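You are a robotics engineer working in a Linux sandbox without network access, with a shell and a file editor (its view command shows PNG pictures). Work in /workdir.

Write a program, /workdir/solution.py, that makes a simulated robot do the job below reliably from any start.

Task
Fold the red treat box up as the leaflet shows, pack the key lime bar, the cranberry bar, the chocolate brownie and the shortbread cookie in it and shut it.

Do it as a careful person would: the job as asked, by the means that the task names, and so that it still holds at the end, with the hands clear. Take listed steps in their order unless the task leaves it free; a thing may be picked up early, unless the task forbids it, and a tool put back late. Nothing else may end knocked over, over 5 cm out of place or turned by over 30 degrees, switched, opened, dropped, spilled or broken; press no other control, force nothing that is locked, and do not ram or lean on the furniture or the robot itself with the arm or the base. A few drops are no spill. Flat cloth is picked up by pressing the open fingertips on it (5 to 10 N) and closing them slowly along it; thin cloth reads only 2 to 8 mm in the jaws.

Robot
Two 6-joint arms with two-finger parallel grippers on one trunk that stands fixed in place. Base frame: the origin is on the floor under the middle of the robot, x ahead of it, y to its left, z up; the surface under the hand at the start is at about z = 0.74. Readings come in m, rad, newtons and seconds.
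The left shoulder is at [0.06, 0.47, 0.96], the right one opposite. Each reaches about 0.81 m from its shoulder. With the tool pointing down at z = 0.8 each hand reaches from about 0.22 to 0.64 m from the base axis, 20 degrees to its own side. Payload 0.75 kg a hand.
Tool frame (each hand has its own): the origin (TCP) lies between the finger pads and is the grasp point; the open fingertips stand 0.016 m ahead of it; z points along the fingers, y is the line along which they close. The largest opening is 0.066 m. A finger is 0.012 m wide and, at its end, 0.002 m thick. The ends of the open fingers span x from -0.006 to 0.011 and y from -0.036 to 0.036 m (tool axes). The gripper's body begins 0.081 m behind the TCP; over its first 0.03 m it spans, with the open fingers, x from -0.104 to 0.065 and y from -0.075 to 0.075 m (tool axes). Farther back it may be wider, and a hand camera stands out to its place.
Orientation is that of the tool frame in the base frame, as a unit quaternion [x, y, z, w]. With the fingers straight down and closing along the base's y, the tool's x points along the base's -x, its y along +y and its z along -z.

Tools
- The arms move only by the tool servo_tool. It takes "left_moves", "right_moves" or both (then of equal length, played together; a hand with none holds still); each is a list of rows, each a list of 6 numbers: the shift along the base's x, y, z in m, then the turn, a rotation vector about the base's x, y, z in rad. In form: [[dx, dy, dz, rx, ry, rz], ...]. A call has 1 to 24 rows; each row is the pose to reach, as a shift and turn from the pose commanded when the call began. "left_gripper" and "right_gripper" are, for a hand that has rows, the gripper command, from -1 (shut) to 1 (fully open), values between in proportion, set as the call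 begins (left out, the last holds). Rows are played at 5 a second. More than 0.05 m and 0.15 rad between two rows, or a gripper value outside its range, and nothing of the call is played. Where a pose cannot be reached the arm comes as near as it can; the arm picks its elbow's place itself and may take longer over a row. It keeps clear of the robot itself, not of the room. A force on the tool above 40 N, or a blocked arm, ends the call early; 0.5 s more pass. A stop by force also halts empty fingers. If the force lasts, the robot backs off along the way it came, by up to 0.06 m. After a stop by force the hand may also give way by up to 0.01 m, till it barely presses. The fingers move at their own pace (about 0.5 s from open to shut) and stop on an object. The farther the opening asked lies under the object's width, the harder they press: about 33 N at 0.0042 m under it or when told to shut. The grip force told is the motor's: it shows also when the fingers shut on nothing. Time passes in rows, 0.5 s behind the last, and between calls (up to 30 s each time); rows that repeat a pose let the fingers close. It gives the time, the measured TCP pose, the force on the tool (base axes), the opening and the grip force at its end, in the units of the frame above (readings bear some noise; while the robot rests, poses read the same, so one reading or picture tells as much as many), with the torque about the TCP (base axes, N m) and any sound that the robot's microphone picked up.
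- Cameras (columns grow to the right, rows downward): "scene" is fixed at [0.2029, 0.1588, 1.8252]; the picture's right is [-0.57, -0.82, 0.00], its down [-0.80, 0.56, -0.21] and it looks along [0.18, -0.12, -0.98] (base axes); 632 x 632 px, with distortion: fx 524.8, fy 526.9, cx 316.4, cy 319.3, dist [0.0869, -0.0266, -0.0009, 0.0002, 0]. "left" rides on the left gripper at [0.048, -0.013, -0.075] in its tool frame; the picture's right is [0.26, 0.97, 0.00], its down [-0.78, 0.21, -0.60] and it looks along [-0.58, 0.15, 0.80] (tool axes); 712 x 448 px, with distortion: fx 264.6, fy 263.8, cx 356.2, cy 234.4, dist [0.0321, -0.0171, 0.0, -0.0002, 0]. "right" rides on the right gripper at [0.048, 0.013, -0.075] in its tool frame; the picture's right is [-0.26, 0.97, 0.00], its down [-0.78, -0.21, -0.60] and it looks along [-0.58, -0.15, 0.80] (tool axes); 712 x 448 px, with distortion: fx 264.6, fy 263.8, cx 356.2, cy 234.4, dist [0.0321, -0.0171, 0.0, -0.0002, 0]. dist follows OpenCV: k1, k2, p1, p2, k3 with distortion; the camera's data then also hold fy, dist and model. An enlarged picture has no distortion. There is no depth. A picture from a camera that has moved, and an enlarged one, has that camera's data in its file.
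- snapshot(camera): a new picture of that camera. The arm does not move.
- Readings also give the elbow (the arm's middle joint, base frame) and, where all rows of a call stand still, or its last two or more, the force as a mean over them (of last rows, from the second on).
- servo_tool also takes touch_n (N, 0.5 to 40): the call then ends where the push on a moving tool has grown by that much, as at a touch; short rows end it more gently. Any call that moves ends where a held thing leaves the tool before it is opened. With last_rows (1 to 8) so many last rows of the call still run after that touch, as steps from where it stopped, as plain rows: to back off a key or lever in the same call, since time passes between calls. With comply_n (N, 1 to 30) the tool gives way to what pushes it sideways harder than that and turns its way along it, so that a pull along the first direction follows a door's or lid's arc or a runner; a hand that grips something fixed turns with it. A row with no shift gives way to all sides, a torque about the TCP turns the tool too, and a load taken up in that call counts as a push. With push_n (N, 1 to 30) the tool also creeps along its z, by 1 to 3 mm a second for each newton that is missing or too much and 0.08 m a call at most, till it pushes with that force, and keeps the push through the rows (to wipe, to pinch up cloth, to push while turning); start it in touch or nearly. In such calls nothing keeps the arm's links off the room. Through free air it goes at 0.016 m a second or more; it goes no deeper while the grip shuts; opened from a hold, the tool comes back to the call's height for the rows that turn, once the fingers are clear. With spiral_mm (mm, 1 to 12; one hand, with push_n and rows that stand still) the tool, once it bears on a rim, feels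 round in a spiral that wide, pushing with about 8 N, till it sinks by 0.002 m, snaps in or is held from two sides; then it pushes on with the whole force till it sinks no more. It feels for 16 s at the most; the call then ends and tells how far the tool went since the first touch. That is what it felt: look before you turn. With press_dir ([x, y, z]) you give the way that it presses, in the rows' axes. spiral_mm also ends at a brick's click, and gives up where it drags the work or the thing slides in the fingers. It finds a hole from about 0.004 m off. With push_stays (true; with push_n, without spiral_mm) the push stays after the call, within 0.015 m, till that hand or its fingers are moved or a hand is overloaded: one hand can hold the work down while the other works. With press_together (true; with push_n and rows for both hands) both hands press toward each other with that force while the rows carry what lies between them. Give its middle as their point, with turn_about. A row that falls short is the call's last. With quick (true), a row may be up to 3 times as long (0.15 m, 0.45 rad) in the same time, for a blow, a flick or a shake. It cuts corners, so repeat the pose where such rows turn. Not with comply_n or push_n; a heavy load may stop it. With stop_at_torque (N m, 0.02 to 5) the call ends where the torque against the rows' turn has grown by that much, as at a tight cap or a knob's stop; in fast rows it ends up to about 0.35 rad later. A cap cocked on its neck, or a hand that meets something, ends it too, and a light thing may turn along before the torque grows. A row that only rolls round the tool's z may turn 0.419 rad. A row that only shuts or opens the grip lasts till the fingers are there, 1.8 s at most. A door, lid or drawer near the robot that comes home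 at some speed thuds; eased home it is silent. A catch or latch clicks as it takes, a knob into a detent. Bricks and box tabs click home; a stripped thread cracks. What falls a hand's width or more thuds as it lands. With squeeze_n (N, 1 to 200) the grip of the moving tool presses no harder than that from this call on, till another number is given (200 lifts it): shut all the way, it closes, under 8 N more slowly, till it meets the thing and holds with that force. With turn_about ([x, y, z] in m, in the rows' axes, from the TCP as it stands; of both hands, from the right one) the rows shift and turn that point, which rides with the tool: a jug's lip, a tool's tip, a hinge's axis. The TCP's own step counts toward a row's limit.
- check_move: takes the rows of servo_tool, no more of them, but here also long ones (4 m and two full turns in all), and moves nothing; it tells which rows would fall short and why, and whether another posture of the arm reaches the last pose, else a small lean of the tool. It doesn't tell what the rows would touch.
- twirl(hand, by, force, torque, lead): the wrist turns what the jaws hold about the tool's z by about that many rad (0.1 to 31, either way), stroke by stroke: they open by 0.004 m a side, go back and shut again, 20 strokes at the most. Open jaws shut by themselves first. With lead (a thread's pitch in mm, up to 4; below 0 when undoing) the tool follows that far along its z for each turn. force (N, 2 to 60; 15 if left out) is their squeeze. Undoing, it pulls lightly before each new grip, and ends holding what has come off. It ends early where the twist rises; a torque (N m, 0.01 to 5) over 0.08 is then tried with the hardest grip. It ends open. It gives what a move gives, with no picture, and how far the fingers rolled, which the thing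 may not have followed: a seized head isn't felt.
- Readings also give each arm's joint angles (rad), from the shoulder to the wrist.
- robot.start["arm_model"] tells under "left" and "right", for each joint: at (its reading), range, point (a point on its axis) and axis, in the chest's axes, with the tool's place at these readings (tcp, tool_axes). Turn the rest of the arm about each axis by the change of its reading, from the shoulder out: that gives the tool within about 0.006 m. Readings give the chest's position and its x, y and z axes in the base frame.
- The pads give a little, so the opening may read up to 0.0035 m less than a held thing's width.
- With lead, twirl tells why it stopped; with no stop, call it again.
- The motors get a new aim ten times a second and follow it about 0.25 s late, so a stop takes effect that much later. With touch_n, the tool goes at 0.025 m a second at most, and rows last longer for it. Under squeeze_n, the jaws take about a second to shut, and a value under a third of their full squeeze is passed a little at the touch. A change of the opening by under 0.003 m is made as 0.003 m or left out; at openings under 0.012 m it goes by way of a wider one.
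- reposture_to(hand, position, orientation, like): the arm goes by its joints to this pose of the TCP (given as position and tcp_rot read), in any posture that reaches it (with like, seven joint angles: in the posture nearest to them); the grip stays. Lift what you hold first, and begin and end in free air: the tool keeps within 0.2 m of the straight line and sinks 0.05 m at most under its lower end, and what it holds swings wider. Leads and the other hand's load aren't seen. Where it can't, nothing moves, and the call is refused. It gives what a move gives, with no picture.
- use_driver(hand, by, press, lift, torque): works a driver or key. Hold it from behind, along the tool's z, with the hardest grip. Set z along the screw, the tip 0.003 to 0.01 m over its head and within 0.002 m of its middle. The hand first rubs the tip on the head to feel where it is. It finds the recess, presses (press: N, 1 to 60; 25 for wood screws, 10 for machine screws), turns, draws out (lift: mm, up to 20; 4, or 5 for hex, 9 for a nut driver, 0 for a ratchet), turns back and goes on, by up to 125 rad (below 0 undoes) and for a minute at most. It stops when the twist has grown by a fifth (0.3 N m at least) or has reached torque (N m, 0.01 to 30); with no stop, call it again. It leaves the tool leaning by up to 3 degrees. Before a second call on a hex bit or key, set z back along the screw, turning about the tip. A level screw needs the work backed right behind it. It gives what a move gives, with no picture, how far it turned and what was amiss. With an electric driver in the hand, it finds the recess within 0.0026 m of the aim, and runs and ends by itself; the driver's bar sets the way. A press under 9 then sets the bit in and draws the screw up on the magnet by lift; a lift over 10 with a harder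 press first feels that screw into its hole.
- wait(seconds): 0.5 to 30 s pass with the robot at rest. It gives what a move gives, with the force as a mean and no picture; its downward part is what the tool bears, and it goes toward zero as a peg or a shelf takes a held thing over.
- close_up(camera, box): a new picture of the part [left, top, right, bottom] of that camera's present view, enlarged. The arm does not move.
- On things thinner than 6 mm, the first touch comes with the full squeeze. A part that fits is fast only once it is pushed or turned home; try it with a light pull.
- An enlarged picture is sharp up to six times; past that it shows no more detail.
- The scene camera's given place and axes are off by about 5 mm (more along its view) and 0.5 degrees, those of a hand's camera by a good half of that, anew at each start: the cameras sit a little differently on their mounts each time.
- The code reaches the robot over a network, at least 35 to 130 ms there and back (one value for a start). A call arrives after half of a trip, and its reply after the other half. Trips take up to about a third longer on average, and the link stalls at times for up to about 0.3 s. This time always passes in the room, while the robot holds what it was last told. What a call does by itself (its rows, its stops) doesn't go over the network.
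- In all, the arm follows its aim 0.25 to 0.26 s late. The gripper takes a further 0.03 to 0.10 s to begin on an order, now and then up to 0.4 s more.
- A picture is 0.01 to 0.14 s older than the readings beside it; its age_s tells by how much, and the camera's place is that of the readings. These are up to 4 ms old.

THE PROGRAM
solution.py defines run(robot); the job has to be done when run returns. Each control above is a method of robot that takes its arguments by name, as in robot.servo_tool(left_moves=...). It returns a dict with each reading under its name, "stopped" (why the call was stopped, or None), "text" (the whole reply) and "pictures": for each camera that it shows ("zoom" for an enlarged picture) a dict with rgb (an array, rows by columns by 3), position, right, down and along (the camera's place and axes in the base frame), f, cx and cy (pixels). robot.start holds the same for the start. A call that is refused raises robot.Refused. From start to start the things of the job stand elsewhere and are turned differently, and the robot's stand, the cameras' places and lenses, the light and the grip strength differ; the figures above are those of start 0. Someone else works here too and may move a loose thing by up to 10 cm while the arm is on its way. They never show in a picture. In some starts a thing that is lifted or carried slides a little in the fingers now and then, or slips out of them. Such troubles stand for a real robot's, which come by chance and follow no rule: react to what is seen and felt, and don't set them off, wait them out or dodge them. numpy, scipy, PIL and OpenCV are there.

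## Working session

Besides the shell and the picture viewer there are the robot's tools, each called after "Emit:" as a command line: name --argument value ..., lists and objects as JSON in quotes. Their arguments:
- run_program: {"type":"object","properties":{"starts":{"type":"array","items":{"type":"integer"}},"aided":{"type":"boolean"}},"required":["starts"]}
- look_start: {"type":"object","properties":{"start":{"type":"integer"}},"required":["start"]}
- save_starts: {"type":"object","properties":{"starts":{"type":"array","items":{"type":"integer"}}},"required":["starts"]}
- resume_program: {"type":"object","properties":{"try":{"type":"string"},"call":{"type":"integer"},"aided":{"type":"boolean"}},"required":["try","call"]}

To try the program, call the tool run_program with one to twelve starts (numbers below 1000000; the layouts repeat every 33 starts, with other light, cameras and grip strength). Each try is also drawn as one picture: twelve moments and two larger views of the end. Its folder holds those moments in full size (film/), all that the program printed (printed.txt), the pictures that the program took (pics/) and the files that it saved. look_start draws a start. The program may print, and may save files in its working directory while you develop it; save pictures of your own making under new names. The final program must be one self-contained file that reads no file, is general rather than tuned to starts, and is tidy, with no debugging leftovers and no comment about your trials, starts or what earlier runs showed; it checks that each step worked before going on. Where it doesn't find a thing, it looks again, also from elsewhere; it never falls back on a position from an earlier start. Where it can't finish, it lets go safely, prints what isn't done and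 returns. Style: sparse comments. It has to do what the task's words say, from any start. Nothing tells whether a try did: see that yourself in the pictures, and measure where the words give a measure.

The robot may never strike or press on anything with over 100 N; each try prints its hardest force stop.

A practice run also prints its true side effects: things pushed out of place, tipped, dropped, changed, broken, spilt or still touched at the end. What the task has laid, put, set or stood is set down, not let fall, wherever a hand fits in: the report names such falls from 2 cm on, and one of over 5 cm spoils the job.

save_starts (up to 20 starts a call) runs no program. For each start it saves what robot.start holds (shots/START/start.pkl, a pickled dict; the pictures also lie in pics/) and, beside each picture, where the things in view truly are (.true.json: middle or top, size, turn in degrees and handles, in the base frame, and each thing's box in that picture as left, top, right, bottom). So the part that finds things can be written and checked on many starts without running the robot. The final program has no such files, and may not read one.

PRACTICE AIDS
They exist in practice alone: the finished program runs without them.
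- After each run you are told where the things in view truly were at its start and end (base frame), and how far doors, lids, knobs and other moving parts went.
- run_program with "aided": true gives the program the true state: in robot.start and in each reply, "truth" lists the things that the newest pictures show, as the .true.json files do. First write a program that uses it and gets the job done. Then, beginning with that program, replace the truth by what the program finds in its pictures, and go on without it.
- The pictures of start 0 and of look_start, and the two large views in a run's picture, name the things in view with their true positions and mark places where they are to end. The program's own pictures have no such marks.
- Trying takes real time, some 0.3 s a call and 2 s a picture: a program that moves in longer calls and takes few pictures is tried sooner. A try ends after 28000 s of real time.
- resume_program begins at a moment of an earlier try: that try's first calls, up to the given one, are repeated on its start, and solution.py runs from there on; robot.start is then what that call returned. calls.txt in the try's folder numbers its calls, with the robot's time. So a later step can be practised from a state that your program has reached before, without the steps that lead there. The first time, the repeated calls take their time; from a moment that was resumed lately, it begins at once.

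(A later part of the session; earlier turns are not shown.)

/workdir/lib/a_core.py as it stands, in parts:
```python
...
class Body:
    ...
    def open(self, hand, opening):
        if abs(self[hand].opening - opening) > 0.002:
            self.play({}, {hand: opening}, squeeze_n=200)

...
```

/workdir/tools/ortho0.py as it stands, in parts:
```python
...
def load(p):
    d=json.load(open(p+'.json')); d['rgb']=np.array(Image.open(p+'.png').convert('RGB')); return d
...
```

```bash
cd /workdir; cat lib/b_see.py; cat lib/dev.py
```

```text
# ---------------------------------------------------------------- the box and its pictures

TABLE, CARD = 0.74, 0.003
SIDES = {1: "near", -1: "far"}


def panel_table():
    """Name: parent, outward direction and distance of the crease, and outline on the flat blank (mm)."""
    def whole(half):
        return half + [(-x, y) for x, y in half[::-1]]

    panels = {
        "floor": (None, (0, 0), 0, whole([(86.5, -81.5), (86.5, 81.5)])),
        "front": ("floor", (0, -1), 81.5, whole([(86.5, -81.5), (86.5, -129.6)])),
        "top": ("front", (0, -1), 129.6, whole([(83.5, -129.6), (83.1, -136.4)])),
        "inner": ("top", (0, -1), 136.4, whole([(83.1, -136.4), (80.3, -181.3), (65.8, -181.3), (62.4, -184.4),
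                                               (32.4, -184.4), (29.3, -181.3)])),
        "back": ("floor", (0, 1), 81.5, whole([(86.1, 81.5), (86.1, 129.5)])),
        "lid": ("back", (0, 1), 129.5, whole([(82.6, 129.5), (82.6, 282.7)])),
        "flap": ("lid", (0, 1), 282.7, whole([(76.6, 282.7), (64.8, 321.3)]))}
    for s, side in SIDES.items():
        for name, parent, way, crease, outline in (
                ("side", "floor", (s, 0), 86.5, [(86.5, -78.1), (133.7, -78.1), (133.7, 78.1), (86.5, 78.1)]),
                ("front ear", side + " side", (0, -1), 78.1,
                 [(89.5, -78.1), (131.7, -78.1), (131.7, -117.5), (121.6, -137.1), (89.5, -137.1)]),
                ("back ear", side + " side", (0, 1), 78.1,
                 [(89.5, 78.1), (131.9, 78.1), (131.9, 112.3), (121.7, 132.7), (89.5, 132.7)]),
                ("wing", "lid", (s, 0), 81.9, [(82.6, 135.6), (89.5, 137.3), (97, 142), (105.6, 151.3), (113.5, 163.3),
                                               (121.3, 179), (121.3, 259), (82.6, 275.3)])):
            panels[f"{side} {name}"] = (parent, way, crease, [(s * x, y) for x, y in outline])
    return {name: (parent, np.array([*way, 0.0]), crease / 1000, np.array(outline) / 1000)
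            for name, (parent, way, crease, outline) in panels.items()}


PANELS = panel_table()
NAMES = list(PANELS)


def label_map():
    labels = np.full((2400, 1200), -1, np.int16)
    for i, (_, _, _, outline) in enumerate(PANELS.values()):
        cv2.fillPoly(labels, [np.round((outline + [0.15, 0.25]) * 4000).astype(np.int32)], i)
    return labels


def edge_samples():
    """Points on the panels' edges, the edges' directions, and the panels' numbers."""
    rows = []
    for i, (_, _, _, outline) in enumerate(PANELS.values()):
        for a, b in zip(outline, np.roll(outline, 1, 0)):
            length = np.linalg.norm(b - a)
            for part in np.arange(0.003, length - 0.0025, 0.004) / length:
                rows += [[*(a + (b - a) * part), z, *unit(b - a), 0, i] for z in (0, CARD)]
    rows = np.array(rows)
    return rows[:, :3], rows[:, 3:6], rows[:, 6].astype(int)


LABELS = label_map()
EDGE_POINTS, EDGE_WAYS, EDGE_PANELS = edge_samples()


class Box:
    """Place of the floor's middle, its axes (x to the near side, y to the lid) and the creases' angles."""

    def __init__(self, p, R, angles=None):
        self.p, self.R, self.angles = np.array(p, float), R, dict.fromkeys(NAMES, 0.0) | (angles or {})

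    @property
    def yaw(self):
        return np.arctan2(self.R[1, 0], self.R[0, 0]) % (2 * np.pi)

    def at(self, x, y, z=0):
        return self.p + self.R @ [x, y, z] / 1000

    def way(self, x, y, z=0):
        return self.R @ np.array([x, y, z], float)

    def local(self, p):
        return (p - self.p) @ self.R * 1000

    def folded(self, angles):
        return Box(self.p, self.R, self.angles | angles)

    def frames(self):
        """For each panel: its turn and shift from the flat blank, and its crease's axis and a point on it."""
        frames = {"floor": (self.R, self.p, None, None)}
        for name, (parent, way, crease, _) in list(PANELS.items())[1:]:
            R, t = frames[parent][:2]
            axis, pivot = cross(way, UP), way * crease + UP * CARD / 2
            turn = rot(axis * np.radians(self.angles[name]))
            frames[name] = (R @ turn, t + R @ (pivot - turn @ pivot), R @ axis, t + R @ pivot)
        return frames

    def hits(self, origin, rays):
        """For each ray, the number of the first panel that it meets (or -1), and how many ray lengths away."""
        first, reach = np.full(len(rays), -1), np.full(len(rays), np.inf)
        for i, (R, t, _, _) in enumerate(self.frames().values()):
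            start, ways = (origin - t) @ R, rays @ R
            for z in (0, CARD / 2, CARD):
                s = (z - start[2]) / (ways[:, 2] + 1e-12)
                cell = np.clip(np.round((start[:2] + s[:, None] * ways[:, :2] + [0.15, 0.25]) * 4000), 0, [1199, 2399])
                met = (LABELS[cell[:, 1].astype(int), cell[:, 0].astype(int)] == i) & (s > 0) & (s < reach)
                first[met], reach[met] = i, s[met]
        return first, reach


def redness(rgb):
    """About 0.75 on the red card, and about 0.1 on wood and on all that is grey."""
    logs = np.log(rgb + 6.0)
    return logs[..., 0] - 1.5 * logs[..., 1] + 0.5 * logs[..., 2]


class View:
    """A picture and its camera."""

    def __init__(self, picture):
        self.picture = picture
        self.R = orthonormal(np.column_stack([picture[k] for k in ("right", "down", "along")]))
        self.p = np.array(picture["position"], float)
        self.rgb = cv2.GaussianBlur(picture["rgb"].astype(np.float32), (0, 0), 0.8)

    def project(self, points):
        """Pixels of points; far outside the picture for those behind the camera."""
        local, lens = (np.asarray(points) - self.p) @ self.R, self.picture
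        x, y = np.moveaxis(local[..., :2] / np.maximum(local[..., 2:], 1e-4), -1, 0)
        k1, k2, p1, p2 = lens.get("dist", [0] * 4)[:4]
        r2 = np.minimum(x * x + y * y, 2.8 if lens["f"] < 400 else 1.2)
        gain = 1 + k1 * r2 + k2 * r2 * r2
        x, y = x * gain + 2 * p1 * x * y + p2 * (r2 + 2 * x * x), y * gain + p1 * (r2 + 2 * y * y) + 2 * p2 * x * y
        pixels = np.stack([lens["f"] * x + lens["cx"], lens.get("fy", lens["f"]) * y + lens["cy"]], -1)
        return np.where(local[..., 2:] > 0.01, np.clip(pixels, -9999, 9999), -9999)

    def shows(self, pixels, margin=3):
        return np.all((pixels > margin) & (pixels < np.array(self.rgb.shape[1::-1]) - margin - 1), -1)

    def colours(self, pixels):
        return cv2.remap(self.rgb, *np.moveaxis(pixels.astype(np.float32), -1, 0), cv2.INTER_LINEAR)

    def outline_misfit(self, box, reach):
        """Points of the box's silhouette with their outward normals, panels, pixels a metre,
        and how many pixels farther out the picture shows the edge (nan where it shows none)."""
        frames = list(box.frames().values())
        R, t = (np.array([f[k] for f in frames])[EDGE_PANELS] for k in (0, 1))
        points, ways = np.einsum("nij,nj->ni", R, EDGE_POINTS) + t, np.einsum("nij,nj->ni", R, EDGE_WAYS)
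        keep = self.shows(self.project(points))
        points, ways, panels = points[keep], ways[keep], EDGE_PANELS[keep]
        rays = points - self.p
        normals = np.cross(rays, ways)
        normals /= np.linalg.norm(normals, axis=1)[:, None] + 1e-12
        wide = np.maximum(np.linalg.norm(rays, axis=1)[:, None] * 4 / self.picture["f"], 0.004)
        free = box.hits(self.p, np.vstack([rays + normals * by for by in (0.0005, wide, -0.0005, -wide)]))[0] < 0
        free = free.reshape(2, 2, -1).all(1)
        keep = free[0] != free[1]
        points, ways, panels, normals = (a[keep] for a in (points, ways, panels, normals * (free[0] * 2 - 1)[:, None]))
        if not len(points):
            return points, normals, panels, np.zeros(0), np.zeros(0)
        pixels = self.project(points)
        across = (self.project(points + ways * 1e-4) - pixels)[:, ::-1] * [-1, 1]
        across /= np.linalg.norm(across, axis=1)[:, None] + 1e-12
        gains = ((self.project(points + normals * 1e-4) - pixels) * across).sum(1) * 1e4
        across, gains = across * np.sign(gains)[:, None], abs(gains)
        steps = np.arange(-reach - 3, reach + 3.1, 0.5)
        line = pixels[:, None] + steps[:, None] * across[:, None]
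        colours = self.colours(line)
        red, signal = redness(colours), colours[..., 0] - 1.35 * colours[..., 1]
        warm = np.log((colours[..., 0] + 6) / (colours[..., 2] + 6)) > 0.25
        backed = warm | (colours.mean(-1) > 90)
        valid = (red[:, :-12] > 0.45) & (red[:, 12:] < 0.4) & (backed & self.shows(line))[:, 12:]
        score = np.where(valid, signal[:, 4:-8] - signal[:, 8:-4], 0) * np.exp(-0.5 * (steps[6:-6] / reach) ** 2)
        best, rows = score.argmax(1), np.arange(len(points))
        near = best[:, None] + 6 + np.arange(-4, 5)
        slopes = np.maximum(signal[rows[:, None], near - 1] - signal[rows[:, None], near + 1], 0) ** 2 + 1e-9
        misfit = (slopes * steps[near]).sum(1) / slopes.sum(1)
        return points, normals, panels, gains, np.where(score[rows, best] > 4, misfit, np.nan)


def robust_step(J, misfit, prior, behind, scale):
    """Least squares that heeds outliers less and less; gives the step, its information and the inliers."""
    step = np.zeros(len(prior))
    for width in scale * np.array([3, 2, 1.4, 1, 1, 1]):
        weights = 1 / (1 + ((misfit - J @ step) / width) ** 2) ** 2 / scale ** 2
        information = J.T @ (J * weights[:, None]) + np.diag(prior ** -2.0)
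        step = np.linalg.solve(information, J.T @ (weights * misfit) + behind / prior ** 2)
    return step, information, abs(misfit - J @ step) < 1.5 * scale


def fit_view(view, box, reaches=(36, 28, 20, 12, 6, 4, 3, 3)):
    """Moves the view's camera till the box's outline fits. Gives the fit's information and its inliers."""
    information, inliers = np.zeros((6, 6)), np.zeros(0)
    for reach in reaches:
        points, normals, _, gains, misfit = view.outline_misfit(box, reach)
        found = np.isfinite(misfit)
        J = -np.hstack([normals, np.cross(points - view.p, normals)])[found] * gains[found, None]
        step, information, inliers = robust_step(J, misfit[found], np.repeat([0.004, 0.03], 3), 0, max(0.6, reach / 5))
        view.p, view.R = view.p + step[:3], rot(step[3:]) @ view.R
    return information, int(inliers.sum())


def top_view(view, z, xs, ys):
    """The picture as seen from straight above on the plane z, and where that is within the picture."""
    pixels = view.project(np.stack(np.broadcast_arrays(xs[:, None], ys[None, :], z), -1))
    return view.colours(pixels), view.shows(pixels)


def find_blank(views):
    """The flat blank that best matches the red in these views, and the share of it that was seen."""
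    cell, span = 0.005, 68
    xs, ys = np.arange(-0.1, 1.0, cell), np.arange(-0.7, 0.8, cell)
    votes = np.zeros((len(xs), len(ys)), np.float32)
    for view in views:
        colours, seen = top_view(view, TABLE + CARD, xs, ys)
        wood = np.log((colours[..., 0] + 6) / (colours[..., 2] + 6)) > 0.4
        votes += np.where(redness(colours) > 0.42, 1, -1.0 * wood) * seen
    votes = np.clip(votes, -1, 1)
    offsets = np.stack(np.meshgrid(*[np.arange(-span, span + 1) * cell] * 2, indexing="ij"), -1)
    best = (-np.inf, None)
    for yaw in np.radians(np.arange(90, 270, 2)):
        R = rot(UP * yaw)
        cells = np.clip((offsets @ R[:2, :2] + [0.15, 0.25]) * 4000, 0, [1199, 2399]).astype(int)
        shape = (LABELS[cells[..., 1], cells[..., 0]] >= 0).astype(np.float32)
        rim = cv2.dilate(shape, np.ones((7, 7))) - shape
        scores = cv2.matchTemplate(votes, shape, cv2.TM_CCORR) - cv2.matchTemplate(np.maximum(votes, 0), rim, cv2.TM_CCORR)
        i, j = np.unravel_index(scores.argmax(), scores.shape)
        if scores[i, j] / shape.sum() > best[0]:
            best = (scores[i, j] / shape.sum(), Box([xs[i + span], ys[j + span], TABLE], R))
    return best[1], best[0]


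def fit_box(views, box, creases=(), shift=0.01, turn=0.08, bend=15, reaches=(16, 10, 6, 4, 3, 3)):
    """The box moved on the table, and with these creases bent, so that its outline fits the views.
    Also gives the spread of x, y, yaw and the angles, and the number of inliers."""
    prior, moved = np.array([shift, shift, turn] + [bend] * len(creases), float), np.zeros(3 + len(creases))
    for reach in reaches:
        frames, rows, misfits = box.frames(), [], []
        for view in views:
            points, normals, panels, gains, misfit = view.outline_misfit(box, reach)
            columns = [normals[:, 0], normals[:, 1], np.cross(points - box.p, normals)[:, 2]]
            for name in creases:
                axis, pivot = frames[name][2:]
                columns.append(np.cross(points - pivot, normals) @ axis * np.radians(carried(name)[panels]))
            found = np.isfinite(misfit)
            rows.append((np.array(columns) * gains).T[found])
            misfits.append(misfit[found])
        step, information, inliers = robust_step(np.vstack(rows), np.concatenate(misfits), prior, -moved,
                                                 max(1.0, reach / 4))
        moved += step
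        box = Box(box.p + [*step[:2], 0], rot(UP * step[2]) @ box.R,
                  box.angles | {name: box.angles[name] + by for name, by in zip(creases, step[3:])})
    return box, np.sqrt(np.diag(np.linalg.inv(information))), int(inliers.sum())


def carried(crease):
    """For each panel, 1 if it moves with this crease."""
    def hangs_on(name):
        return name is not None and (name == crease or hangs_on(PANELS[name][0]))

    return np.array([float(hangs_on(name)) for name in NAMES])


# ---- dev only
import pickle, sys
np.set_printoptions(precision=4, suppress=True, linewidth=200)
LOG = []; EXTRA = []
class Spy:
    def __init__(s, robot):
        s.robot = robot; s.start = robot.start; s.Refused = robot.Refused; s.n = 0; s.off = np.zeros(3); s.truth = robot.start.get('truth')
        LOG.append(('start', {}, robot.start))
    def __getattr__(s, name):
        def call(**kw):
            r = getattr(s.robot, name)(**kw); s.n += 1
            if r.get('truth'): s.truth = r['truth']
            EXTRA.extend(l[-70:] for l in r.get('text', '').split('\n') if l and not l.startswith(('left_', 'right_', 'chest', 'clock', 'left joints allow', 'right joints allow')) and name in ('servo_tool', 'wait', 'reposture_to'))
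            LOG.append((name, kw, r)); return r
        return call
def save(): pickle.dump(LOG, open('log.pkl', 'wb'))
def short(n): return ''.join(w[0].upper()+w[1:2] for w in n.replace('red treat box','').split())
def angles(spy):
    return ' '.join(f"{short(t['name'])}={t['now']:.0f}" for t in spy.truth or [] if 'now' in t and abs(t['now']) > 0.9) + ' box ' + ' '.join(f"{t['centre']} {t['yaw']} tilt {t['tilt']}" for t in spy.truth or [] if t['name'] == 'red treat box')
def pix(pic, P):
    q = (np.asarray(P) - pic['position']) @ np.array([pic['right'], pic['down'], pic['along']]).T
    return np.array([pic['f'] * q[0] / q[2] + pic['cx'], pic['f'] * q[1] / q[2] + pic['cy']])
def zoom(b, P, size=0.3):
    sc = b.robot.start['pictures']['scene']; c = pix(sc, P); w = sc['f'] * size / 2 / np.linalg.norm(P - sc['position'])
    return b.look('scene', [c[0]-w, c[1]-w, c[0]+w, c[1]+w])
def err(b, h): return f"{h[0]}err {((b[h].actual().p - b[h].goal().p) * 1000).round(1)} F {b[h].felt}"
def lean(arm, p, tilt, y):
    out = unit((p - arm.shoulder) * [1, 1, 0]); t = np.radians(tilt)
    return frame(out * np.sin(t) - UP * np.cos(t), y)
sd = lambda a: np.sin(np.radians(a)); cd = lambda a: np.cos(np.radians(a))
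NPIC = [0]
def overlay(view, box, name=None):
    o = view.picture['rgb'].copy(); P, N, K, G, M = view.outline_misfit(box, 3)
    for u, m in zip(view.project(P), M): cv2.circle(o, (int(u[0]+.5), int(u[1]+.5)), 0, (0,255,0) if abs(m) < 1.2 else (0,255,255))
    NPIC[0] += 1; cv2.imwrite(name or f'ov{NPIC[0]:02d}.png', o[..., ::-1])
def DBG(*a): pass

import os
def _get(o): return {k: v for k, v in o.__dict__.items() if k not in ('robot',)}
def checkpoint(j, name):
    spy = j.body.robot; d = dict(job={k: v for k, v in j.__dict__.items() if k != 'body'}, arms={h: _get(a) for h, a in j.body.arms.items()}, n=spy.n, off=spy.off)
    d['job'] = {k: (('Box', v.__dict__) if isinstance(v, Box) else ('View', v.__dict__) if isinstance(v, View) else ('raw', v)) for k, v in d['job'].items()}
    pickle.dump(d, open(f'ck_{name}.pkl', 'wb')); print(f'[ck {name}: call {spy.n}]')
def restore(robot, run, name):
    d = pickle.load(open(f'/workdir/runs/{run}/ck_{name}.pkl', 'rb')); spy = Spy(robot); spy.n = d['n']; spy.off = d['off']
    j = Job.__new__(Job)
    for k, (kind, v) in d['job'].items():
        if kind != 'raw': o = globals()[kind].__new__(globals()[kind]); o.__dict__.update(v); v = o
        setattr(j, k, v)
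    j.body = b = Body.__new__(Body); b.robot = spy; b.arms = {}; b.reply = None
    for h, v in d['arms'].items(): a = b.arms[h] = Arm.__new__(Arm); a.__dict__.update(v)
    return j
TRUE = {'near side':'right side','far side':'left side','near front ear':'right front ear','far front ear':'left front ear','near back ear':'right back ear','far back ear':'left back ear','front':'front wall','top':'wall top','inner':'inner wall','back':'back wall','lid':'lid','flap':'lid flap','near wing':'right lid wing','far wing':'left lid wing'}
def ang(j, n): return ([t['now'] for t in j.body.robot.truth or [] if t['name'] == 'red treat box ' + TRUE[n]] + [np.nan])[0]
def zm(j, x=0, y=0, size=0.33, z=0):
    P = j.box.at(x, y, z); c = j.scene.project(P); w = j.scene.picture['f'] * size / 2 / np.linalg.norm(P - j.scene.p)
    return j.view('scene', np.clip([c[0]-w, c[1]-w, c[0]+w, c[1]+w], 0, 631))
def loc(j, h, f=0): a = j.body[h].actual(); return j.box.local(a.p + f*a.R[:,1]*j.body[h].opening/2).round(1)
def felt(j, h): return f'F{(j.body[h].felt @ j.box.R).round(0)} P{(j.body[h].push() @ j.box.R).round(0)}'
def tr(j):
    out = ' '.join(f"{n}={ang(j,n):.0f}" for n in TRUE if abs(ang(j,n)) > 0.9)
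    for t in j.body.robot.truth or []:
        if t['name'] == 'red treat box': out += f" box {j.box.local(np.array(t['centre']) + j.body.robot.off).round(0)} {(t['yaw'] - np.degrees(j.box.yaw) + 180) % 360 - 180:.1f} tilt {t['tilt']}"
    return out
def setoff(j):
    spy = j.body.robot
    for t in spy.truth or []:
        if t['name'] == 'red treat box': spy.off = j.box.p - t['centre']

DRY = False
def SAY(tag, j, h, crease=None, *more):
    if DRY: return
    a = j.body[h]; sg = 1; name = getattr(crease, 'name', crease)
    if hasattr(crease, 'out'): sg = np.sign(a.actual().R[:,1] @ crease.out)
    if name and np.isnan(ang(j, name)):
        R, t = j.box.frames()[name][:2]; c = j.box.local(R @ np.r_[PANELS[name][3].mean(0), 0] + t); zm(j, c[0], c[1], 0.2, c[2])
    print(tag, f't{j.body.reply["clock"]:.0f} w{a.opening*1000:.1f}', loc(j,h,sg), 'e', ((a.actual().p-a.goal().p)@j.box.R*1000).round(0), 'F', (a.felt@j.box.R).round(0), ang(j,name) if name else '', *more, *EXTRA)
    EXTRA.clear()
```

```bash
cd /workdir; cat exp/e19.py; echo ------; cat exp/e20.py; echo -----; cat exp/e16.py; echo ----; cat tools/dry2.py; cat mk; ls runs/034_start18 runs/034_start18/pics | head -50
```

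```text
def roll_s(j, show, T=92):
    b = j.body
    def pose(front, top, inner, d, lean, push, pinch=False, back=0):
        f, t, i = front, front + top, front + top + inner
        y = -81.5 - 48.1 * cd(f) - 6.8 * cd(t) - d * cd(i) - 2 * sd(i)
        z = 1.5 + 48.1 * sd(f) + 6.8 * sd(t) + d * sd(i) - 2 * cd(i)
        opening = 66
        if pinch: opening = max(y + 82.5, (y + 82.5) * cd(lean) - (50.5 - z) * sd(lean) - 0.087 * max(42 - z, 0))
        return Pose(j.box.at(0, y - opening / 2 * cd(lean), z - opening / 2 * sd(lean)), j.tool(0, lean, (1, 0)), j.box.way(0, push * sd(i) + back, push * cd(i))), opening
    start = pose(45, 28, 4, 8, 35, 0)[0]
    j.approach("left", start.shifted(j.box.way(0, -0.01)), 0.066, 0.05)
    b.move(left=[start, *[(pose(f, 30, 6, 8, 35, p)[0], 0.01) for f, p in ((60, 1), (75, 3), (90, 5))]]); show('in')
    for ts in (((45, 30, 11), (60, 25, 15), (75, 20, 16)), ((T, 15, 16),)):
        b.move(left=[(pose(90, t, 12, 8, lean, push, back=2)[0], 0.003) for t, lean, push in ts]); show(ts[-1][0])
    b.wait(3); show('dwelt')
    b.move(left=[(pose(90, 88, inner, d, lean, push, back=2)[0], 0.005) for inner, d, lean, push in ((12, 20, 10, 7), (14, 36, 0, 4), (25, 39, 0, 4))]); show('slid')
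    for inner, lean in ((25, 0), (40, -6), (53, -11), (64, -14)):
        p, opening = pose(90, 88, inner, 39, lean, 4, True, 4 * sd(inner))
        b.play({'left': b.trace("left", [(p, 0.006)])}, {"left": opening / 1000}, slips=True); show(f'p{inner} {opening:.1f}')
    p = p.pressing((0, 0, 0)).shifted(j.box.way(0, -cd(14), sd(14)) * (opening - 12) / 2000)
    b.play({'left': b.trace("left", [(p, 0.002)])}, {"left": 0}, slips=True, squeeze_n=200); show('shut')
    b.wait(1); show('shut')
    if not DRY: checkpoint(j, 'shut')
    b.grip('left', 0, 6); show('light')
    b.play({'left': b.trace("left", [(Pose(j.box.at(0, -78.3, 14), j.tool(0, -3, (1, 0)), -UP * 5), 0.003)])}, slips=True); show('down')

def run(robot):
    j = restore(robot, '027_start18', 'raised'); b = j.body
    def show(tag):
        if DRY: return
        zm(j, 0, -80, 0.22, 30); a = b['left']
        print(tag, f'w{a.opening*1000:.1f} g{b.reply["left_grip_force"]}', loc(j,'left',-1), 'e', ((a.actual().p-a.goal().p)@j.box.R*1000).round(0), 'F', (a.felt@j.box.R).round(0), [ang(j, n) for n in ('front','top','inner','near side','near front ear')], *[e[-40:] for e in EXTRA]); EXTRA.clear()
    try:
        j.lift('right', height=0.02); j.hold('right', 0, 50, 24, 42)
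        roll_s(j, show); checkpoint(j, 'pressed')
        b.move(left=[b["left"].goal().pressing((0, 0, 0))]); b.open("left", 0.05); show('open'); j.lift('left'); j.lift('right'); j.rest(*HANDS); zm(j, 0, -80, 0.25, 30); print(tr(j)); checkpoint(j, 'rolled')
    finally: save()
------
def seat(j, show):
    b = j.body
    j.lift("right")
    wall = j.box.local(b["left"].actual().p)[1]
    pose = Pose(j.box.at(55, wall - 5, 54), j.tool(0, -57, (-1, 0)))
    j.approach("right", pose, 0, 0.03)
    j.press(6, right=pose); show('on')
    b.grip('left', 0, 7); show('light')
    for force in (12, 17, 22, 26):
        b.move(right=[pose.shifted(-UP * 0.002).pressing(-UP * force)]); b.wait(1); show(f'seat {force}')
def run(robot):
    j = restore(robot, '032_start18', 'pinched'); b = j.body
    def show(tag):
        if DRY: return
        zm(j, 0, -80, 0.22, 30); a = b['right']
        print(tag, f'w{b["left"].opening*1000:.1f} g{b.reply["left_grip_force"]}', loc(j,'right'), 'e', ((a.actual().p-a.goal().p)@j.box.R*1000).round(0), 'F', (a.felt@j.box.R).round(0), [ang(j, n) for n in ('front','top','inner','near side','near front ear')], *[e[-40:] for e in EXTRA]); EXTRA.clear()
    try:
        seat(j, show); checkpoint(j, 'pressed')
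        j.lift('right', height=0.03); show('off'); b.open("left", 0.04); show('open'); j.lift('left');  j.rest(*HANDS); zm(j, 0, -80, 0.25, 30); print(tr(j)); checkpoint(j, 'rolled')
    finally: save()
-----
def run(robot):
    j = restore(robot, '027_start18', 'raised'); b = j.body
    def show(tag):
        zm(j, 0, -80, 0.22, 30); a = b['left']
        print(tag, f'w{a.opening*1000:.1f} g{b.reply["left_grip_force"]}', loc(j,'left'), 'e', ((a.actual().p-a.goal().p)@j.box.R*1000).round(0), 'F', (a.felt@j.box.R).round(0), [ang(j, n) for n in ('front','top','inner','near side','far side','near front ear','far front ear')], *EXTRA); EXTRA.clear()
    def play(rows, grip=None):
        try: b.play({'left': rows}, grip)
        except Trouble as e: print('T', str(e)[:60])
    def pose(front, top, inner, d, lean, push, opening=66, back=0):
        f, t, i = front, front + top, front + top + inner
        y = -81.5 - 48.1 * cd(f) - 6.8 * cd(t) - d * cd(i) - 2 * sd(i)
        z = 1.5 + 48.1 * sd(f) + 6.8 * sd(t) + d * sd(i) - 2 * cd(i)
        if opening is None: opening = y + 82.5
        return Pose(j.box.at(0, y - opening / 2 * cd(lean), z - opening / 2 * sd(lean)), j.tool(0, lean, (1, 0)), j.box.way(0, push * sd(i) + back, push * cd(i))), opening
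    try:
        start = pose(45, 28, 4, 13, 35, 0)[0]
        j.approach("left", start.shifted(j.box.way(0, -0.01)), 0.066, 0.05)
        b.move(left=[start, *[(pose(f, 30, 6, 13, 35, p)[0], 0.01) for f, p in ((60, 1), (75, 2), (91, 4))]]); show('in')
        b.move(left=[(pose(92, t, 10, 13, lean, push)[0], 0.005) for t, lean, push in ((45, 30, 9), (60, 25, 12), (74, 20, 13))]); show('top')
        b.move(left=[(pose(91, 72, inner, d, lean, push, back=2)[0], 0.005) for inner, d, lean, push in ((15, 24, 10, 6), (28, 37, 0, 4), (43, 38, 0, 4))]); show('slid')
        for inner in (43, 58, 72, 84, 96, 108):
            p, opening = pose(90, 72, inner, 38, 0, 4 if inner < 80 else 0, None, 4 - 4 * sd(inner - 18) if inner < 80 else 0)
            p.p[2] = max(p.p[2], TABLE + 0.017)
            play(b.trace("left", [(p, 0.005)]), {"left": opening / 1000}); show(f'p{inner}')
        play([(b['left'].aim, b['left'].force)] * 4, {'left': 0}); show('shut')
        checkpoint(j, 'shut')
        b.play({'left': [(b['left'].aim, b['left'].force)] * 4}, {'left': 0}, squeeze_n=9); show('light')
        play(b.trace('left', [(p.shifted(-UP * 0.007).pressing(-UP * 8), 0.002)])); show('down')
        checkpoint(j, 'pinched')
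        b.move(left=[b["left"].goal().pressing((0, 0, 0))]); b.open("left", 0.05); show('open'); j.lift('left'); j.lift('right'); j.rest(*HANDS); show('free')
        checkpoint(j, 'rolled')
    finally: save()
----
# kinematic clearance check: dry2.py "x,y,yaw" "statements using j"
import sys,pickle,os,numpy as np
from scipy.spatial import cKDTree
from scipy.spatial.transform import Rotation as Rot
G={}; exec(compile(open('/workdir/solution.py').read(),'solution.py','exec'),G); globals().update({k:v for k,v in G.items() if not k.startswith('__')})
st=pickle.load(open('/workdir/shots/18/start.pkl','rb'))
def grid(x,y,z,s=8):
    a=[np.linspace(l,h,max(2,int((h-l)/s)+1)) for l,h in (x,y,z)]; P=np.stack(np.meshgrid(*a,indexing='ij'),-1).reshape(-1,3)
    return P[np.any((P==[x[0],y[0],z[0]])|(P==[x[1],y[1],z[1]]),1)]
def cloud(h,w):
    c=-13 if h=='left' else 13
    body=np.vstack([grid((-16,22),(-76,76),(-98,-71)),grid((45,64),(c-12,c+12),(-92,-72),6),grid((20,50),(c-3,c+3),(-92,-84)),grid((-110,-62),(-23,23),(-137,-92)),grid((-62,-25),(-23,23),(-137,-110)),grid((-28,35),(-35,35),(-215,-98),12)])
    F=[]
    for z in np.linspace(16.5,-71,20):
        xl,xh=np.interp(-z,[-16.5,48,71],[0,-25,-20]),np.interp(-z,[-16.5,38,50,71],[9,22,30,22]); yi,yo=max(0,8-z)*0.087,np.interp(-z,[-16.5,35,55],[2,23,26])
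        F+=[[x,s*(w*500+y),z] for s in (1,-1) for x in np.linspace(xl,xh,5) for y in (yi,(yi+yo)/2,yo)]
    return body/1000,np.array(F)/1000
def boxcloud(box):
    out=[]
    for i,(R,t,_,_) in enumerate(box.frames().values()):
        ij=np.argwhere(LABELS[::16,::16]==i)[:,::-1]*16/4000-[0.15,0.25]; P=np.vstack([np.c_[ij,np.full(len(ij),0.0015)],EDGE_POINTS[EDGE_PANELS==i]]); out.append(P@R.T+t)
    return np.vstack(out)
class Fake:
    Refused=RuntimeError; start=st; w={'left':0.066,'right':0.066}; t=0; truth=[]; n=0; off=np.zeros(3)
    def reply(s):
        r=dict(st,clock=s.t,stopped=None,text='')
        for h,a in j.body.arms.items():
            p,R=a.chain(a.aim)[:2]; r[h+'_position']=list(p); r[h+'_tcp_rot']=list(Rot.from_matrix(R).as_quat()); r[h+'_joint angles']=list(np.insert(a.aim,2,0)); r[h+'_gripper_width']=s.w[h]
        return r
    def reposture_to(s,hand,like,**k): j.body[hand].aim=np.delete(like,2); s.t+=1; return s.reply()
    def servo_tool(s,**k): s.t+=0.6+0.2*max(len(v) for n,v in k.items() if 'moves' in n); return s.reply()
    def wait(s,seconds): s.t+=seconds; return s.reply()
    def snapshot(s,camera): return dict(pictures={camera:st['pictures'][camera]})
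    def close_up(s,camera,box): return dict(pictures={'zoom':st['pictures'][camera]})
f=Fake(); j=Job(f); x,y,yaw=eval(sys.argv[1]); j.box=Box([x,y,0.74],rot(UP*np.radians(yaw)))
for h in HANDS: j.body[h].aim=j.body[h].read=j.rest_angles(h)
G['DRY']=True; G['zm']=lambda *a:None
Job.locate=lambda s,*a,**k:(None,np.zeros(9),999)
M={}; play0=Body.play
def note(k,v,info=''):
    if k not in M or v<M[k][0]: M[k]=(v,info)
def play(b,rows,grip=None,**o):
    for h,w in (grip or {}).items(): f.w[h]=G.get('DRYW',lambda h,w,o:w)(h,w,o)
    tag=sys._getframe(1); names=[]
    while tag and len(names)<4:
        if tag.f_code.co_name not in ('move','<module>','anchor'): names.append(f'{tag.f_code.co_name}:{tag.f_lineno}')
        tag=tag.f_back
    tag='<'.join(names[:2]); T=cKDTree(boxcloud(j.box)); C={h:cloud(h,f.w[h]) for h in HANDS}
    for i in range(max([len(r) for r in rows.values()]+[0])):
        W={}
        for h in HANDS:
            a=b[h]; q=rows[h][min(i,len(rows[h])-1)][0] if h in rows else a.aim; p,R,_,pts=a.chain(q); body,fin=(c@R.T+p for c in C[h])
            fore=pts[2]+(pts[3]-pts[2])*np.linspace(0,1,16)[:,None]; W[h]=np.vstack([body,fin]),fore
            if h in rows:
                note('table',body[:,2].min()-0.74,tag); note('box',T.query(body)[0].min(),tag); A=np.vstack([body,fin])
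                note('leaflet',(0.60+0.55*(A[:,2]-0.74)-A[:,0]).min(),tag); note('q4',abs(q[4])/1000*57.3,tag); note('lim',np.minimum(q-a.range[:,0],a.range[:,1]-q).min()/1000*57.3,tag)
                note('reach',0.6059-np.linalg.norm(pts[3]-pts[0]),tag); low=A[A[:,2]<0.86]; note('platform',(low[:,0].min() if len(low) else 1)-0.2,tag)
                prev=rows[h][min(i,len(rows[h])-1)-1][0] if 0<i else a.aim; note('-dq',-abs(q-prev).max()*57.3/1000,tag)
        (A,fa),(B,fb)=W['left'],W['right']; tb=cKDTree(B)
        note('hands',min(tb.query(A)[0].min(),tb.query(fa)[0].min()-0.035,cKDTree(A).query(fb)[0].min()-0.035),tag)
    if 'dry' not in o: return play0(b,rows,grip,**o)
anchor0=Body.anchor
def anchor(b,h,q):
    a=b[h]; rows=[(a.aim+(q-a.aim)*t,np.zeros(3)) for t in np.linspace(0,1,16)[1:]]; keep={k:M.get(k) for k in ('q4','-dq')}
    play(b,{h:rows},dry=True)
    for k,v in keep.items():
        if v: M[k]=v
        else: M.pop(k,None)
    anchor0(b,h,q); f.t+=1.5
Body.anchor=anchor; Body.play=play; os.chdir('/tmp')
for stmt in sys.argv[2:]:
    M.clear(); t0=f.t
    try: exec(stmt)
    except Trouble as e: print('TROUBLE',e)
    lim=dict(table=25,box=15,leaflet=20,q4=15,lim=8,reach=12,platform=20,hands=30); lim['-dq']=-17
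    print(stmt[:50],f'{f.t-t0:.0f}s',' '.join(f"{k}={v*1000:.0f}"+(f'[{i}]' if v*1000<lim[k] else '') for k,(v,i) in M.items()))
#!/bin/bash
cat lib/a_core.py lib/b_see.py lib/c_*.py lib/dev.py "$@" > solution.py
runs/034_start18:
calls.txt
film
film.png
log.pkl
pics
printed.txt
solution.py

runs/034_start18/pics:
202_zoom.json
202_zoom.png
208_zoom.json
208_zoom.png
210_zoom.json
210_zoom.png
212_zoom.json
212_zoom.png
214_zoom.json
214_zoom.png
```

```bash
cd /workdir; cat runs/034_start18/printed.txt; echo; cat runs/030_start18/printed.txt; echo; cat runs/032_start18/printed.txt; ls view | head -80; python3 -c "
import json; d=json.load(open('shots/18/pics/000_scene.true.json'))
print(json.dumps(d)[:3500])"
```

```text
in w65.9 g0.0 [ -0.4 -73.   63. ] e [-0.  2. -0.] F [ 6. -6.  5.] [91.4, 31.6, 4.6, 79.1, 95.9]
75 w65.9 g0.1 [ -0.5 -65.5  55.4] e [-0.  2.  1.] F [ 4. -5. 14.] [92.8, 57.2, 11.6, 80.6, 107.1]
92 w65.9 g0.7 [ -0.6 -65.   52.3] e [-1.  2.  3.] F [ 8. -3. 21.] [92.1, 66.9, 12.2, 83.5, 109.4]
dwelt w65.9 g0.2 [ -0.6 -65.2  51. ] e [-1.  1.  2.] F [ 5. -1. 19.] [91.6, 71.3, 12.2, 84.9, 109.9]
Traceback (most recent call last):
  File "solution.py", line 965, in run
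    roll_s(j, show); checkpoint(j, 'pressed')
    ~~~~~~^^^^^^^^^
  File "solution.py", line 946, in roll_s
    b.move(left=[(pose(90, 88, inner, d, lean, push, back=2)[0], 0.005) for inner, d, lean, push in ((12, 20, 10, 7), (14, 36, 0, 4), (25, 39, 0, 4))]); show('slid')
    ~~~~~~^^^^^^^^^^^^^^^^^^^^^^^^^^^^^^^^^^^^^^^^^^^^^^^^^^^^^^^^^^^^^^^^^^^^^^^^^^^^^^^^^^^^^^^^^^^^^^^^^^^^^^^^^^^^^^^^^^^^^^^^^^^^^^^^^^^^^^^^^^^^^
  File "solution.py", line 261, in move
    return self.play({hand: self.trace(hand, way) for hand, way in legs.items()}, grip)
           ~~~~~~~~~^^^^^^^^^^^^^^^^^^^^^^^^^^^^^^^^^^^^^^^^^^^^^^^^^^^^^^^^^^^^^^^^^^^
  File "solution.py", line 289, in play
    raise Trouble(self.reply["stopped"])
<run_path>.Trouble: stopped in row 9 (left hand): the force on the tool passed its limit at 40 N (the readings are from after the stop); the commanded pose is now the measured one

in w65.9 g0.1 [  0.1 -97.9  49.6] e [0. 0. 2.] F [ 6. -5.  3.] [89.4, 31.6, 4.8, 79.1, 77.0, 93.1, 93.7]
45 w65.9 g0.1 [ -0.5 -92.3  47.8] e [-1.  1.  1.] F [ 0. -3. -1.] [91.9, 40.3, 8.1, 79.1, 78.8, 98.5, 99.0]
60 w65.9 g0.0 [ -0.3 -91.4  47.9] e [-0.  1.  3.] F [ 2. -5.  8.] [91.9, 42.1, 15.4, 79.5, 79.3, 99.1, 99.9]
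75 w65.9 g0.1 [ -0.1 -90.1  40.7] e [-0.  1. -2.] F [ 1. -2. 10.] [89.2, 72.1, 15.0, 85.6, 85.6, 99.7, 99.7]
90 w65.9 g0.1 [ -0.4 -95.9  37. ] e [-0. -4. -3.] F [ 4. -3. 12.] [83.7, 92.7, 15.2, 89.9, 89.8, 89.4, 89.2]
100 w65.9 g0.4 [ -0.5 -96.4  37.3] e [-1. -4. -2.] F [ 4. -2. 14.] [84.5, 88.9, 27.7, 89.9, 89.9, 89.3, 89.3]
dwelt w65.9 g0.1 [ -0.5 -96.2  35.7] e [-1. -3. -4.] F [ 2.  2. 11.] [85.7, 89.5, 31.6, 89.9, 89.9, 89.4, 89.4]
i15 w65.9 g0.0 [  0.7 -87.4  36.3] e [ 1. -4. -6.] F [ 6. -7.  5.] [90.3, 92.1, 23.4, 89.5, 89.5, 89.8, 89.8]
i25 w65.9 g0.1 [  0.1 -77.2  33.8] e [ 0. -3. -2.] F [ 6. -6.  4.] [90.5, 92.0, 24.1, 89.5, 89.5, 90.0, 90.0]
p25 w39.7 g0.1 [  0.1 -65.5  34. ] e [ 0. -3. -3.] F [ 6. -7.  4.] [88.2, 91.2, 26.3, 89.2, 89.2, 90.0, 90.4]
p40 w35.9 g0.1 [ -0.1 -68.2  26.2] e [-0. -4. -2.] F [1. 1. 7.] [90.5, 98.1, 34.1, 90.1, 90.2, 90.7, 91.0]
T stopped in row 2 (left hand): the held thing left the tool; 
p55 w29.2 g0.6 [ -0.1 -68.8  21.1] e [0. 0. 0.] F [-1.  2.  2.] [90.5, 97.8, 44.8, 90.1, 90.2, 90.0, 90.0] e held thing left the tool; the commanded pose is now the measured one
T stopped in row 1 (left hand): the held thing left the tool; 
p68 w23.0 g1.5 [ -1.3 -71.6  18.9] e [0. 0. 0.] F [-2.  2.  1.] [90.4, 97.8, 56.3, 90.1, 90.2, 89.9, 89.9] e held thing left the tool; the commanded pose is now the measured one
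p80 w20.0 g29.4 [ -1.5 -73.4  18.8] e [-2.  1.  3.] F [-5.  9.  3.] [89.4, 96.9, 61.1, 90.1, 90.1, 89.6, 89.6]
p90 w19.2 g31.0 [ -4.1 -80.3  19.3] e [-4. -3.  5.] F [-6.  7. -2.] [88.7, 96.0, 63.3, 90.1, 90.1, 89.5, 89.5]
shut w19.2 g30.1 [ -4.1 -80.4  19.5] e [-4. -3.  5.] F [-5.  7. -2.] [88.7, 95.1, 64.5, 90.1, 90.0, 89.5, 89.5]
[ck pinched: call 193]
open w50.0 g0.2 [ -4.7 -76.9  20.4] e [-5.  1.  6.] F [-9.  6. -2.] [87.2, 83.7, 53.5, 88.8, 88.8, 89.4, 89.4]
free w50.0 g0.0 [  82.5 -254.5  241. ] e [0. 1. 1.] F [-6.  3.  1.] [52.9, 56.7, 36.1, 84.8, 81.6, 83.5, 81.2]
[ck rolled: call 201]

roll t351 w65.1 [ -33.5 -104.4   46.6] e [2. 0. 7.] F [ 1. -3. 17.] 91.3 24.7 77.2
pinch 20 43.2 t352 w44.0 [-32.6 -82.2  39.4] e [ 2.  1. -1.] F [ 10. -10.   5.] 90.9 36.0 76.9 1.3
pinch 35 39.0 t353 w39.4 [-33.4 -82.2  34.7] e [2. 1. 3.] F [-3. -0. 12.] 90.8 35.0 86.0 1.9
pinch 50 32.6 t355 w33.2 [-33.5 -82.6  30.1] e [1. 0. 6.] F [ 3. -3. 16.] 90.7 35.4 96.8 5.3
pinch 62 26.2 t356 w27.3 [-34.4 -82.6  26.9] e [1. 0. 8.] F [-1.  0. 14.] 90.6 39.3 103.9 5.6
pinch 73 19.5 t357 w21.6 [-34.7 -83.2  25.8] e [0. 0. 9.] F [-3.  3. 12.] 89.3 43.5 109.1 15.1
pinch 82 13.8 t358 w15.4 [-34.8 -82.7  25.3] e [0. 1. 8.] F [-6.  3.  5.] 89.6 49.9 114.5 11.1
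pinch 90 8.5 t360 w10.5 [-35.3 -82.6  23. ] e [-0.  1.  6.] F [-3.  2.  3.] 90.5 53.2 121.6 8.1
shut t362 w8.6 [-35.4 -82.6  22.8] e [-0. -0.  6.] F [ 4. -0. -0.] 90.6 57.2 121.3 13.0
[ck pinched: call 170]
seat 12 t368 w0.0 [ 50.1 -81.3  52.6] e [ 5. -3. -1.] F [ 6.  8. 15.] 90.5 60.1 119.4 0.0084
seat 18 t369 w0.0 [ 49.8 -81.4  52.4] e [ 5. -3. -2.] F [ 7. 11. 20.] 90.5 60.4 119.0 0.0084
seat 24 t370 w0.0 [ 49.9 -81.4  52.3] e [ 5. -3. -2.] F [ 2.  2. 27.] 90.5 60.7 118.8 0.0084
seat 30 t370 w0.0 [ 49.9 -81.5  52.2] e [ 5. -3. -2.] F [ 4.  7. 31.] 90.4 61.8 117.7 0.0084
near side=85 far side=82 near front ear=84 far front ear=81 near back ear=79 front=53 top=35 inner=70 box [-4. -7.  0.] -0.1 tilt 0
[ck rolled: call 188]
a.png
f00.png
f01.png
f02.png
f03.png
f04.png
f05.png
f06.png
f07.png
f08.png
f09.png
f10.png
f11.png
f12.png
f13.png
f14.png
f15.png
f16.png
f17.png
f18.png
f19.png
f20.png
f21.png
f22.png
f23.png
f24.png
f25.png
f26.png
f27.png
f28.png
f29.png
f30.png
f31.png
f32.png
f33.png
f34.png
f35.png
f36.png
f37.png
f38.png
f39.png
f40.png
f41.png
f42.png
f43.png
f44.png
f45.png
f46.png
f47.png
f48.png
f49.png
f50.png
f51.png
f52.png
f53.png
f54.png
f55.png
f56.png
f57.png
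f58.png
f59.png
m.png
o.png
ortho.png
p.png
starts0.png
starts1.png
{"time_s": 0.0, "things": [{"name": "red treat box", "centre": [0.424, 0.149, 0.741], "size": [0.173, 0.163, 0.003], "yaw": -175.0, "tilt": 0, "foot_top_z": [0.74, 0.743], "box": [265, 236, 368, 333]}, {"name": "key lime bar", "centre": [0.431, 0.468, 0.749], "size": [0.066, 0.04, 0.019], "yaw": -144.0, "tilt": 0, "foot_top_z": [0.74, 0.759], "box": [183, 192, 205, 225]}, {"name": "red treat box inside", "top": [0.424, 0.148, 0.743], "size": [0.146, 0.126], "yaw": -175.0}, {"name": "cranberry bar", "centre": [0.326, 0.401, 0.749], "size": [0.066, 0.04, 0.019], "yaw": -169.0, "tilt": 0, "foot_top_z": [0.74, 0.759], "box": [178, 245, 209, 281]}, {"name": "chocolate brownie", "centre": [0.588, 0.349, 0.749], "size": [0.048, 0.048, 0.019], "yaw": 123.0, "tilt": 0, "foot_top_z": [0.74, 0.759], "box": [267, 165, 290, 189]}, {"name": "shortbread cookie", "centre": [0.48, -0.237, 0.749], "size": [0.05, 0.05, 0.018], "yaw": 94.0, "tilt": 0, "foot_top_z": [0.74, 0.758], "box": [474, 345, 500, 370]}, {"name": "red treat box right back ear", "centre": [0.323, 0.035, 0.741], "handles": [[0.329, 0.015, 0.741]], "moves": "turns", "axis": [-1.0, -0.09, 0.0], "pivot": [0.32, 0.062, 0.741], "now": 0.0, "shut_open": [90.0, 0.0]}, {"name": "red treat box right lid wing", "centre": [0.342, -0.068, 0.741], "handles": [[0.329, -0.08, 0.741]], "moves": "turns", "axis": [-0.09, 1.0, 0.0], "pivot": [0.36, -0.063, 0.741], "now": 0.0, "shut_open": [90.0, 0.0], "box": [406, 373, 416, 381]}, {"name": "red treat box inner wall", "centre": [0.41, 0.309, 0.741], "handles": [[0.409, 0.324, 0.741]], "moves": "turns", "axis": [1.0, 0.09, 0.0], "pivot": [0.412, 0.285, 0.741], "now": 0.0, "shut_open": [90.0, 0.0], "box": [224, 218, 278, 293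]}, {"name": "red treat box wall top", "centre": [0.412, 0.282, 0.741], "moves": "turns", "axis": [1.0, 0.09, 0.0], "pivot": [0.413, 0.278, 0.741], "now": -0.0, "shut_open": [90.0, 0.0], "box": [242, 226, 280, 294]}, {"name": "red treat box right side", "centre": [0.314, 0.14, 0.741], "moves": "turns", "axis": [-0.09, 1.0, 0.0], "pivot": [0.338, 0.142, 0.741], "now": 0.0, "shut_open": [90.0, 0.0], "box": [255, 306, 322, 355]}, {"name": "red treat box front wall", "centre": [0.415, 0.255, 0.741], "moves": "turns", "axis": [1.0, 0.09, 0.0], "pivot": [0.417, 0.231, 0.741], "now": -0.0, "shut_open": [90.0, 0.0], "box": [244, 225, 301, 305]}, {"name": "red treat box back wall", "centre": [0.433, 0.044, 0.741], "moves": "turns", "axis": [-1.0, -0.09, 0.0], "pivot": [0.431, 0.068, 0.741], "now": -0.0, "shut_open": [90.0, 0.0], "box": [337, 268, 388, 348]}, {"name": "red treat box lid", "centre": [0.442, -0.056, 0.741], "moves": "turns", "axis": [-1.0, -0.09, 0.0], "pivot": [0.435, 0.02, 0.741], "now": 0.0, "shut_open": [90.0, 0.0], "box": [358, 280, 451, 380]}, {"name": "red treat box left front ear", "centre": [0.525, 0.266, 0.741], "handles": [[0.513, 0.288, 0.741]], "moves": "turns", "axis": [1.0, 0.09, 0.0], "pivot": [0.528, 0.237, 0.741], "now": -0.0, "shut_open": [90.0, 0.0], "box": [279, 210, 311, 236]}, {"name": "red treat box right front ear", "centre": [0.304, 0.247, 0.741], "handles": [[0.307, 0.27, 0.741]], "moves": "turns", "axis": [1.0, 0.09, 0.0], "pivot": [0.306, 0.218, 0.741], "now": -0.0, "shut_open": [90.0, 0.0], "box": [234, 295, 265, 325]}]}
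```

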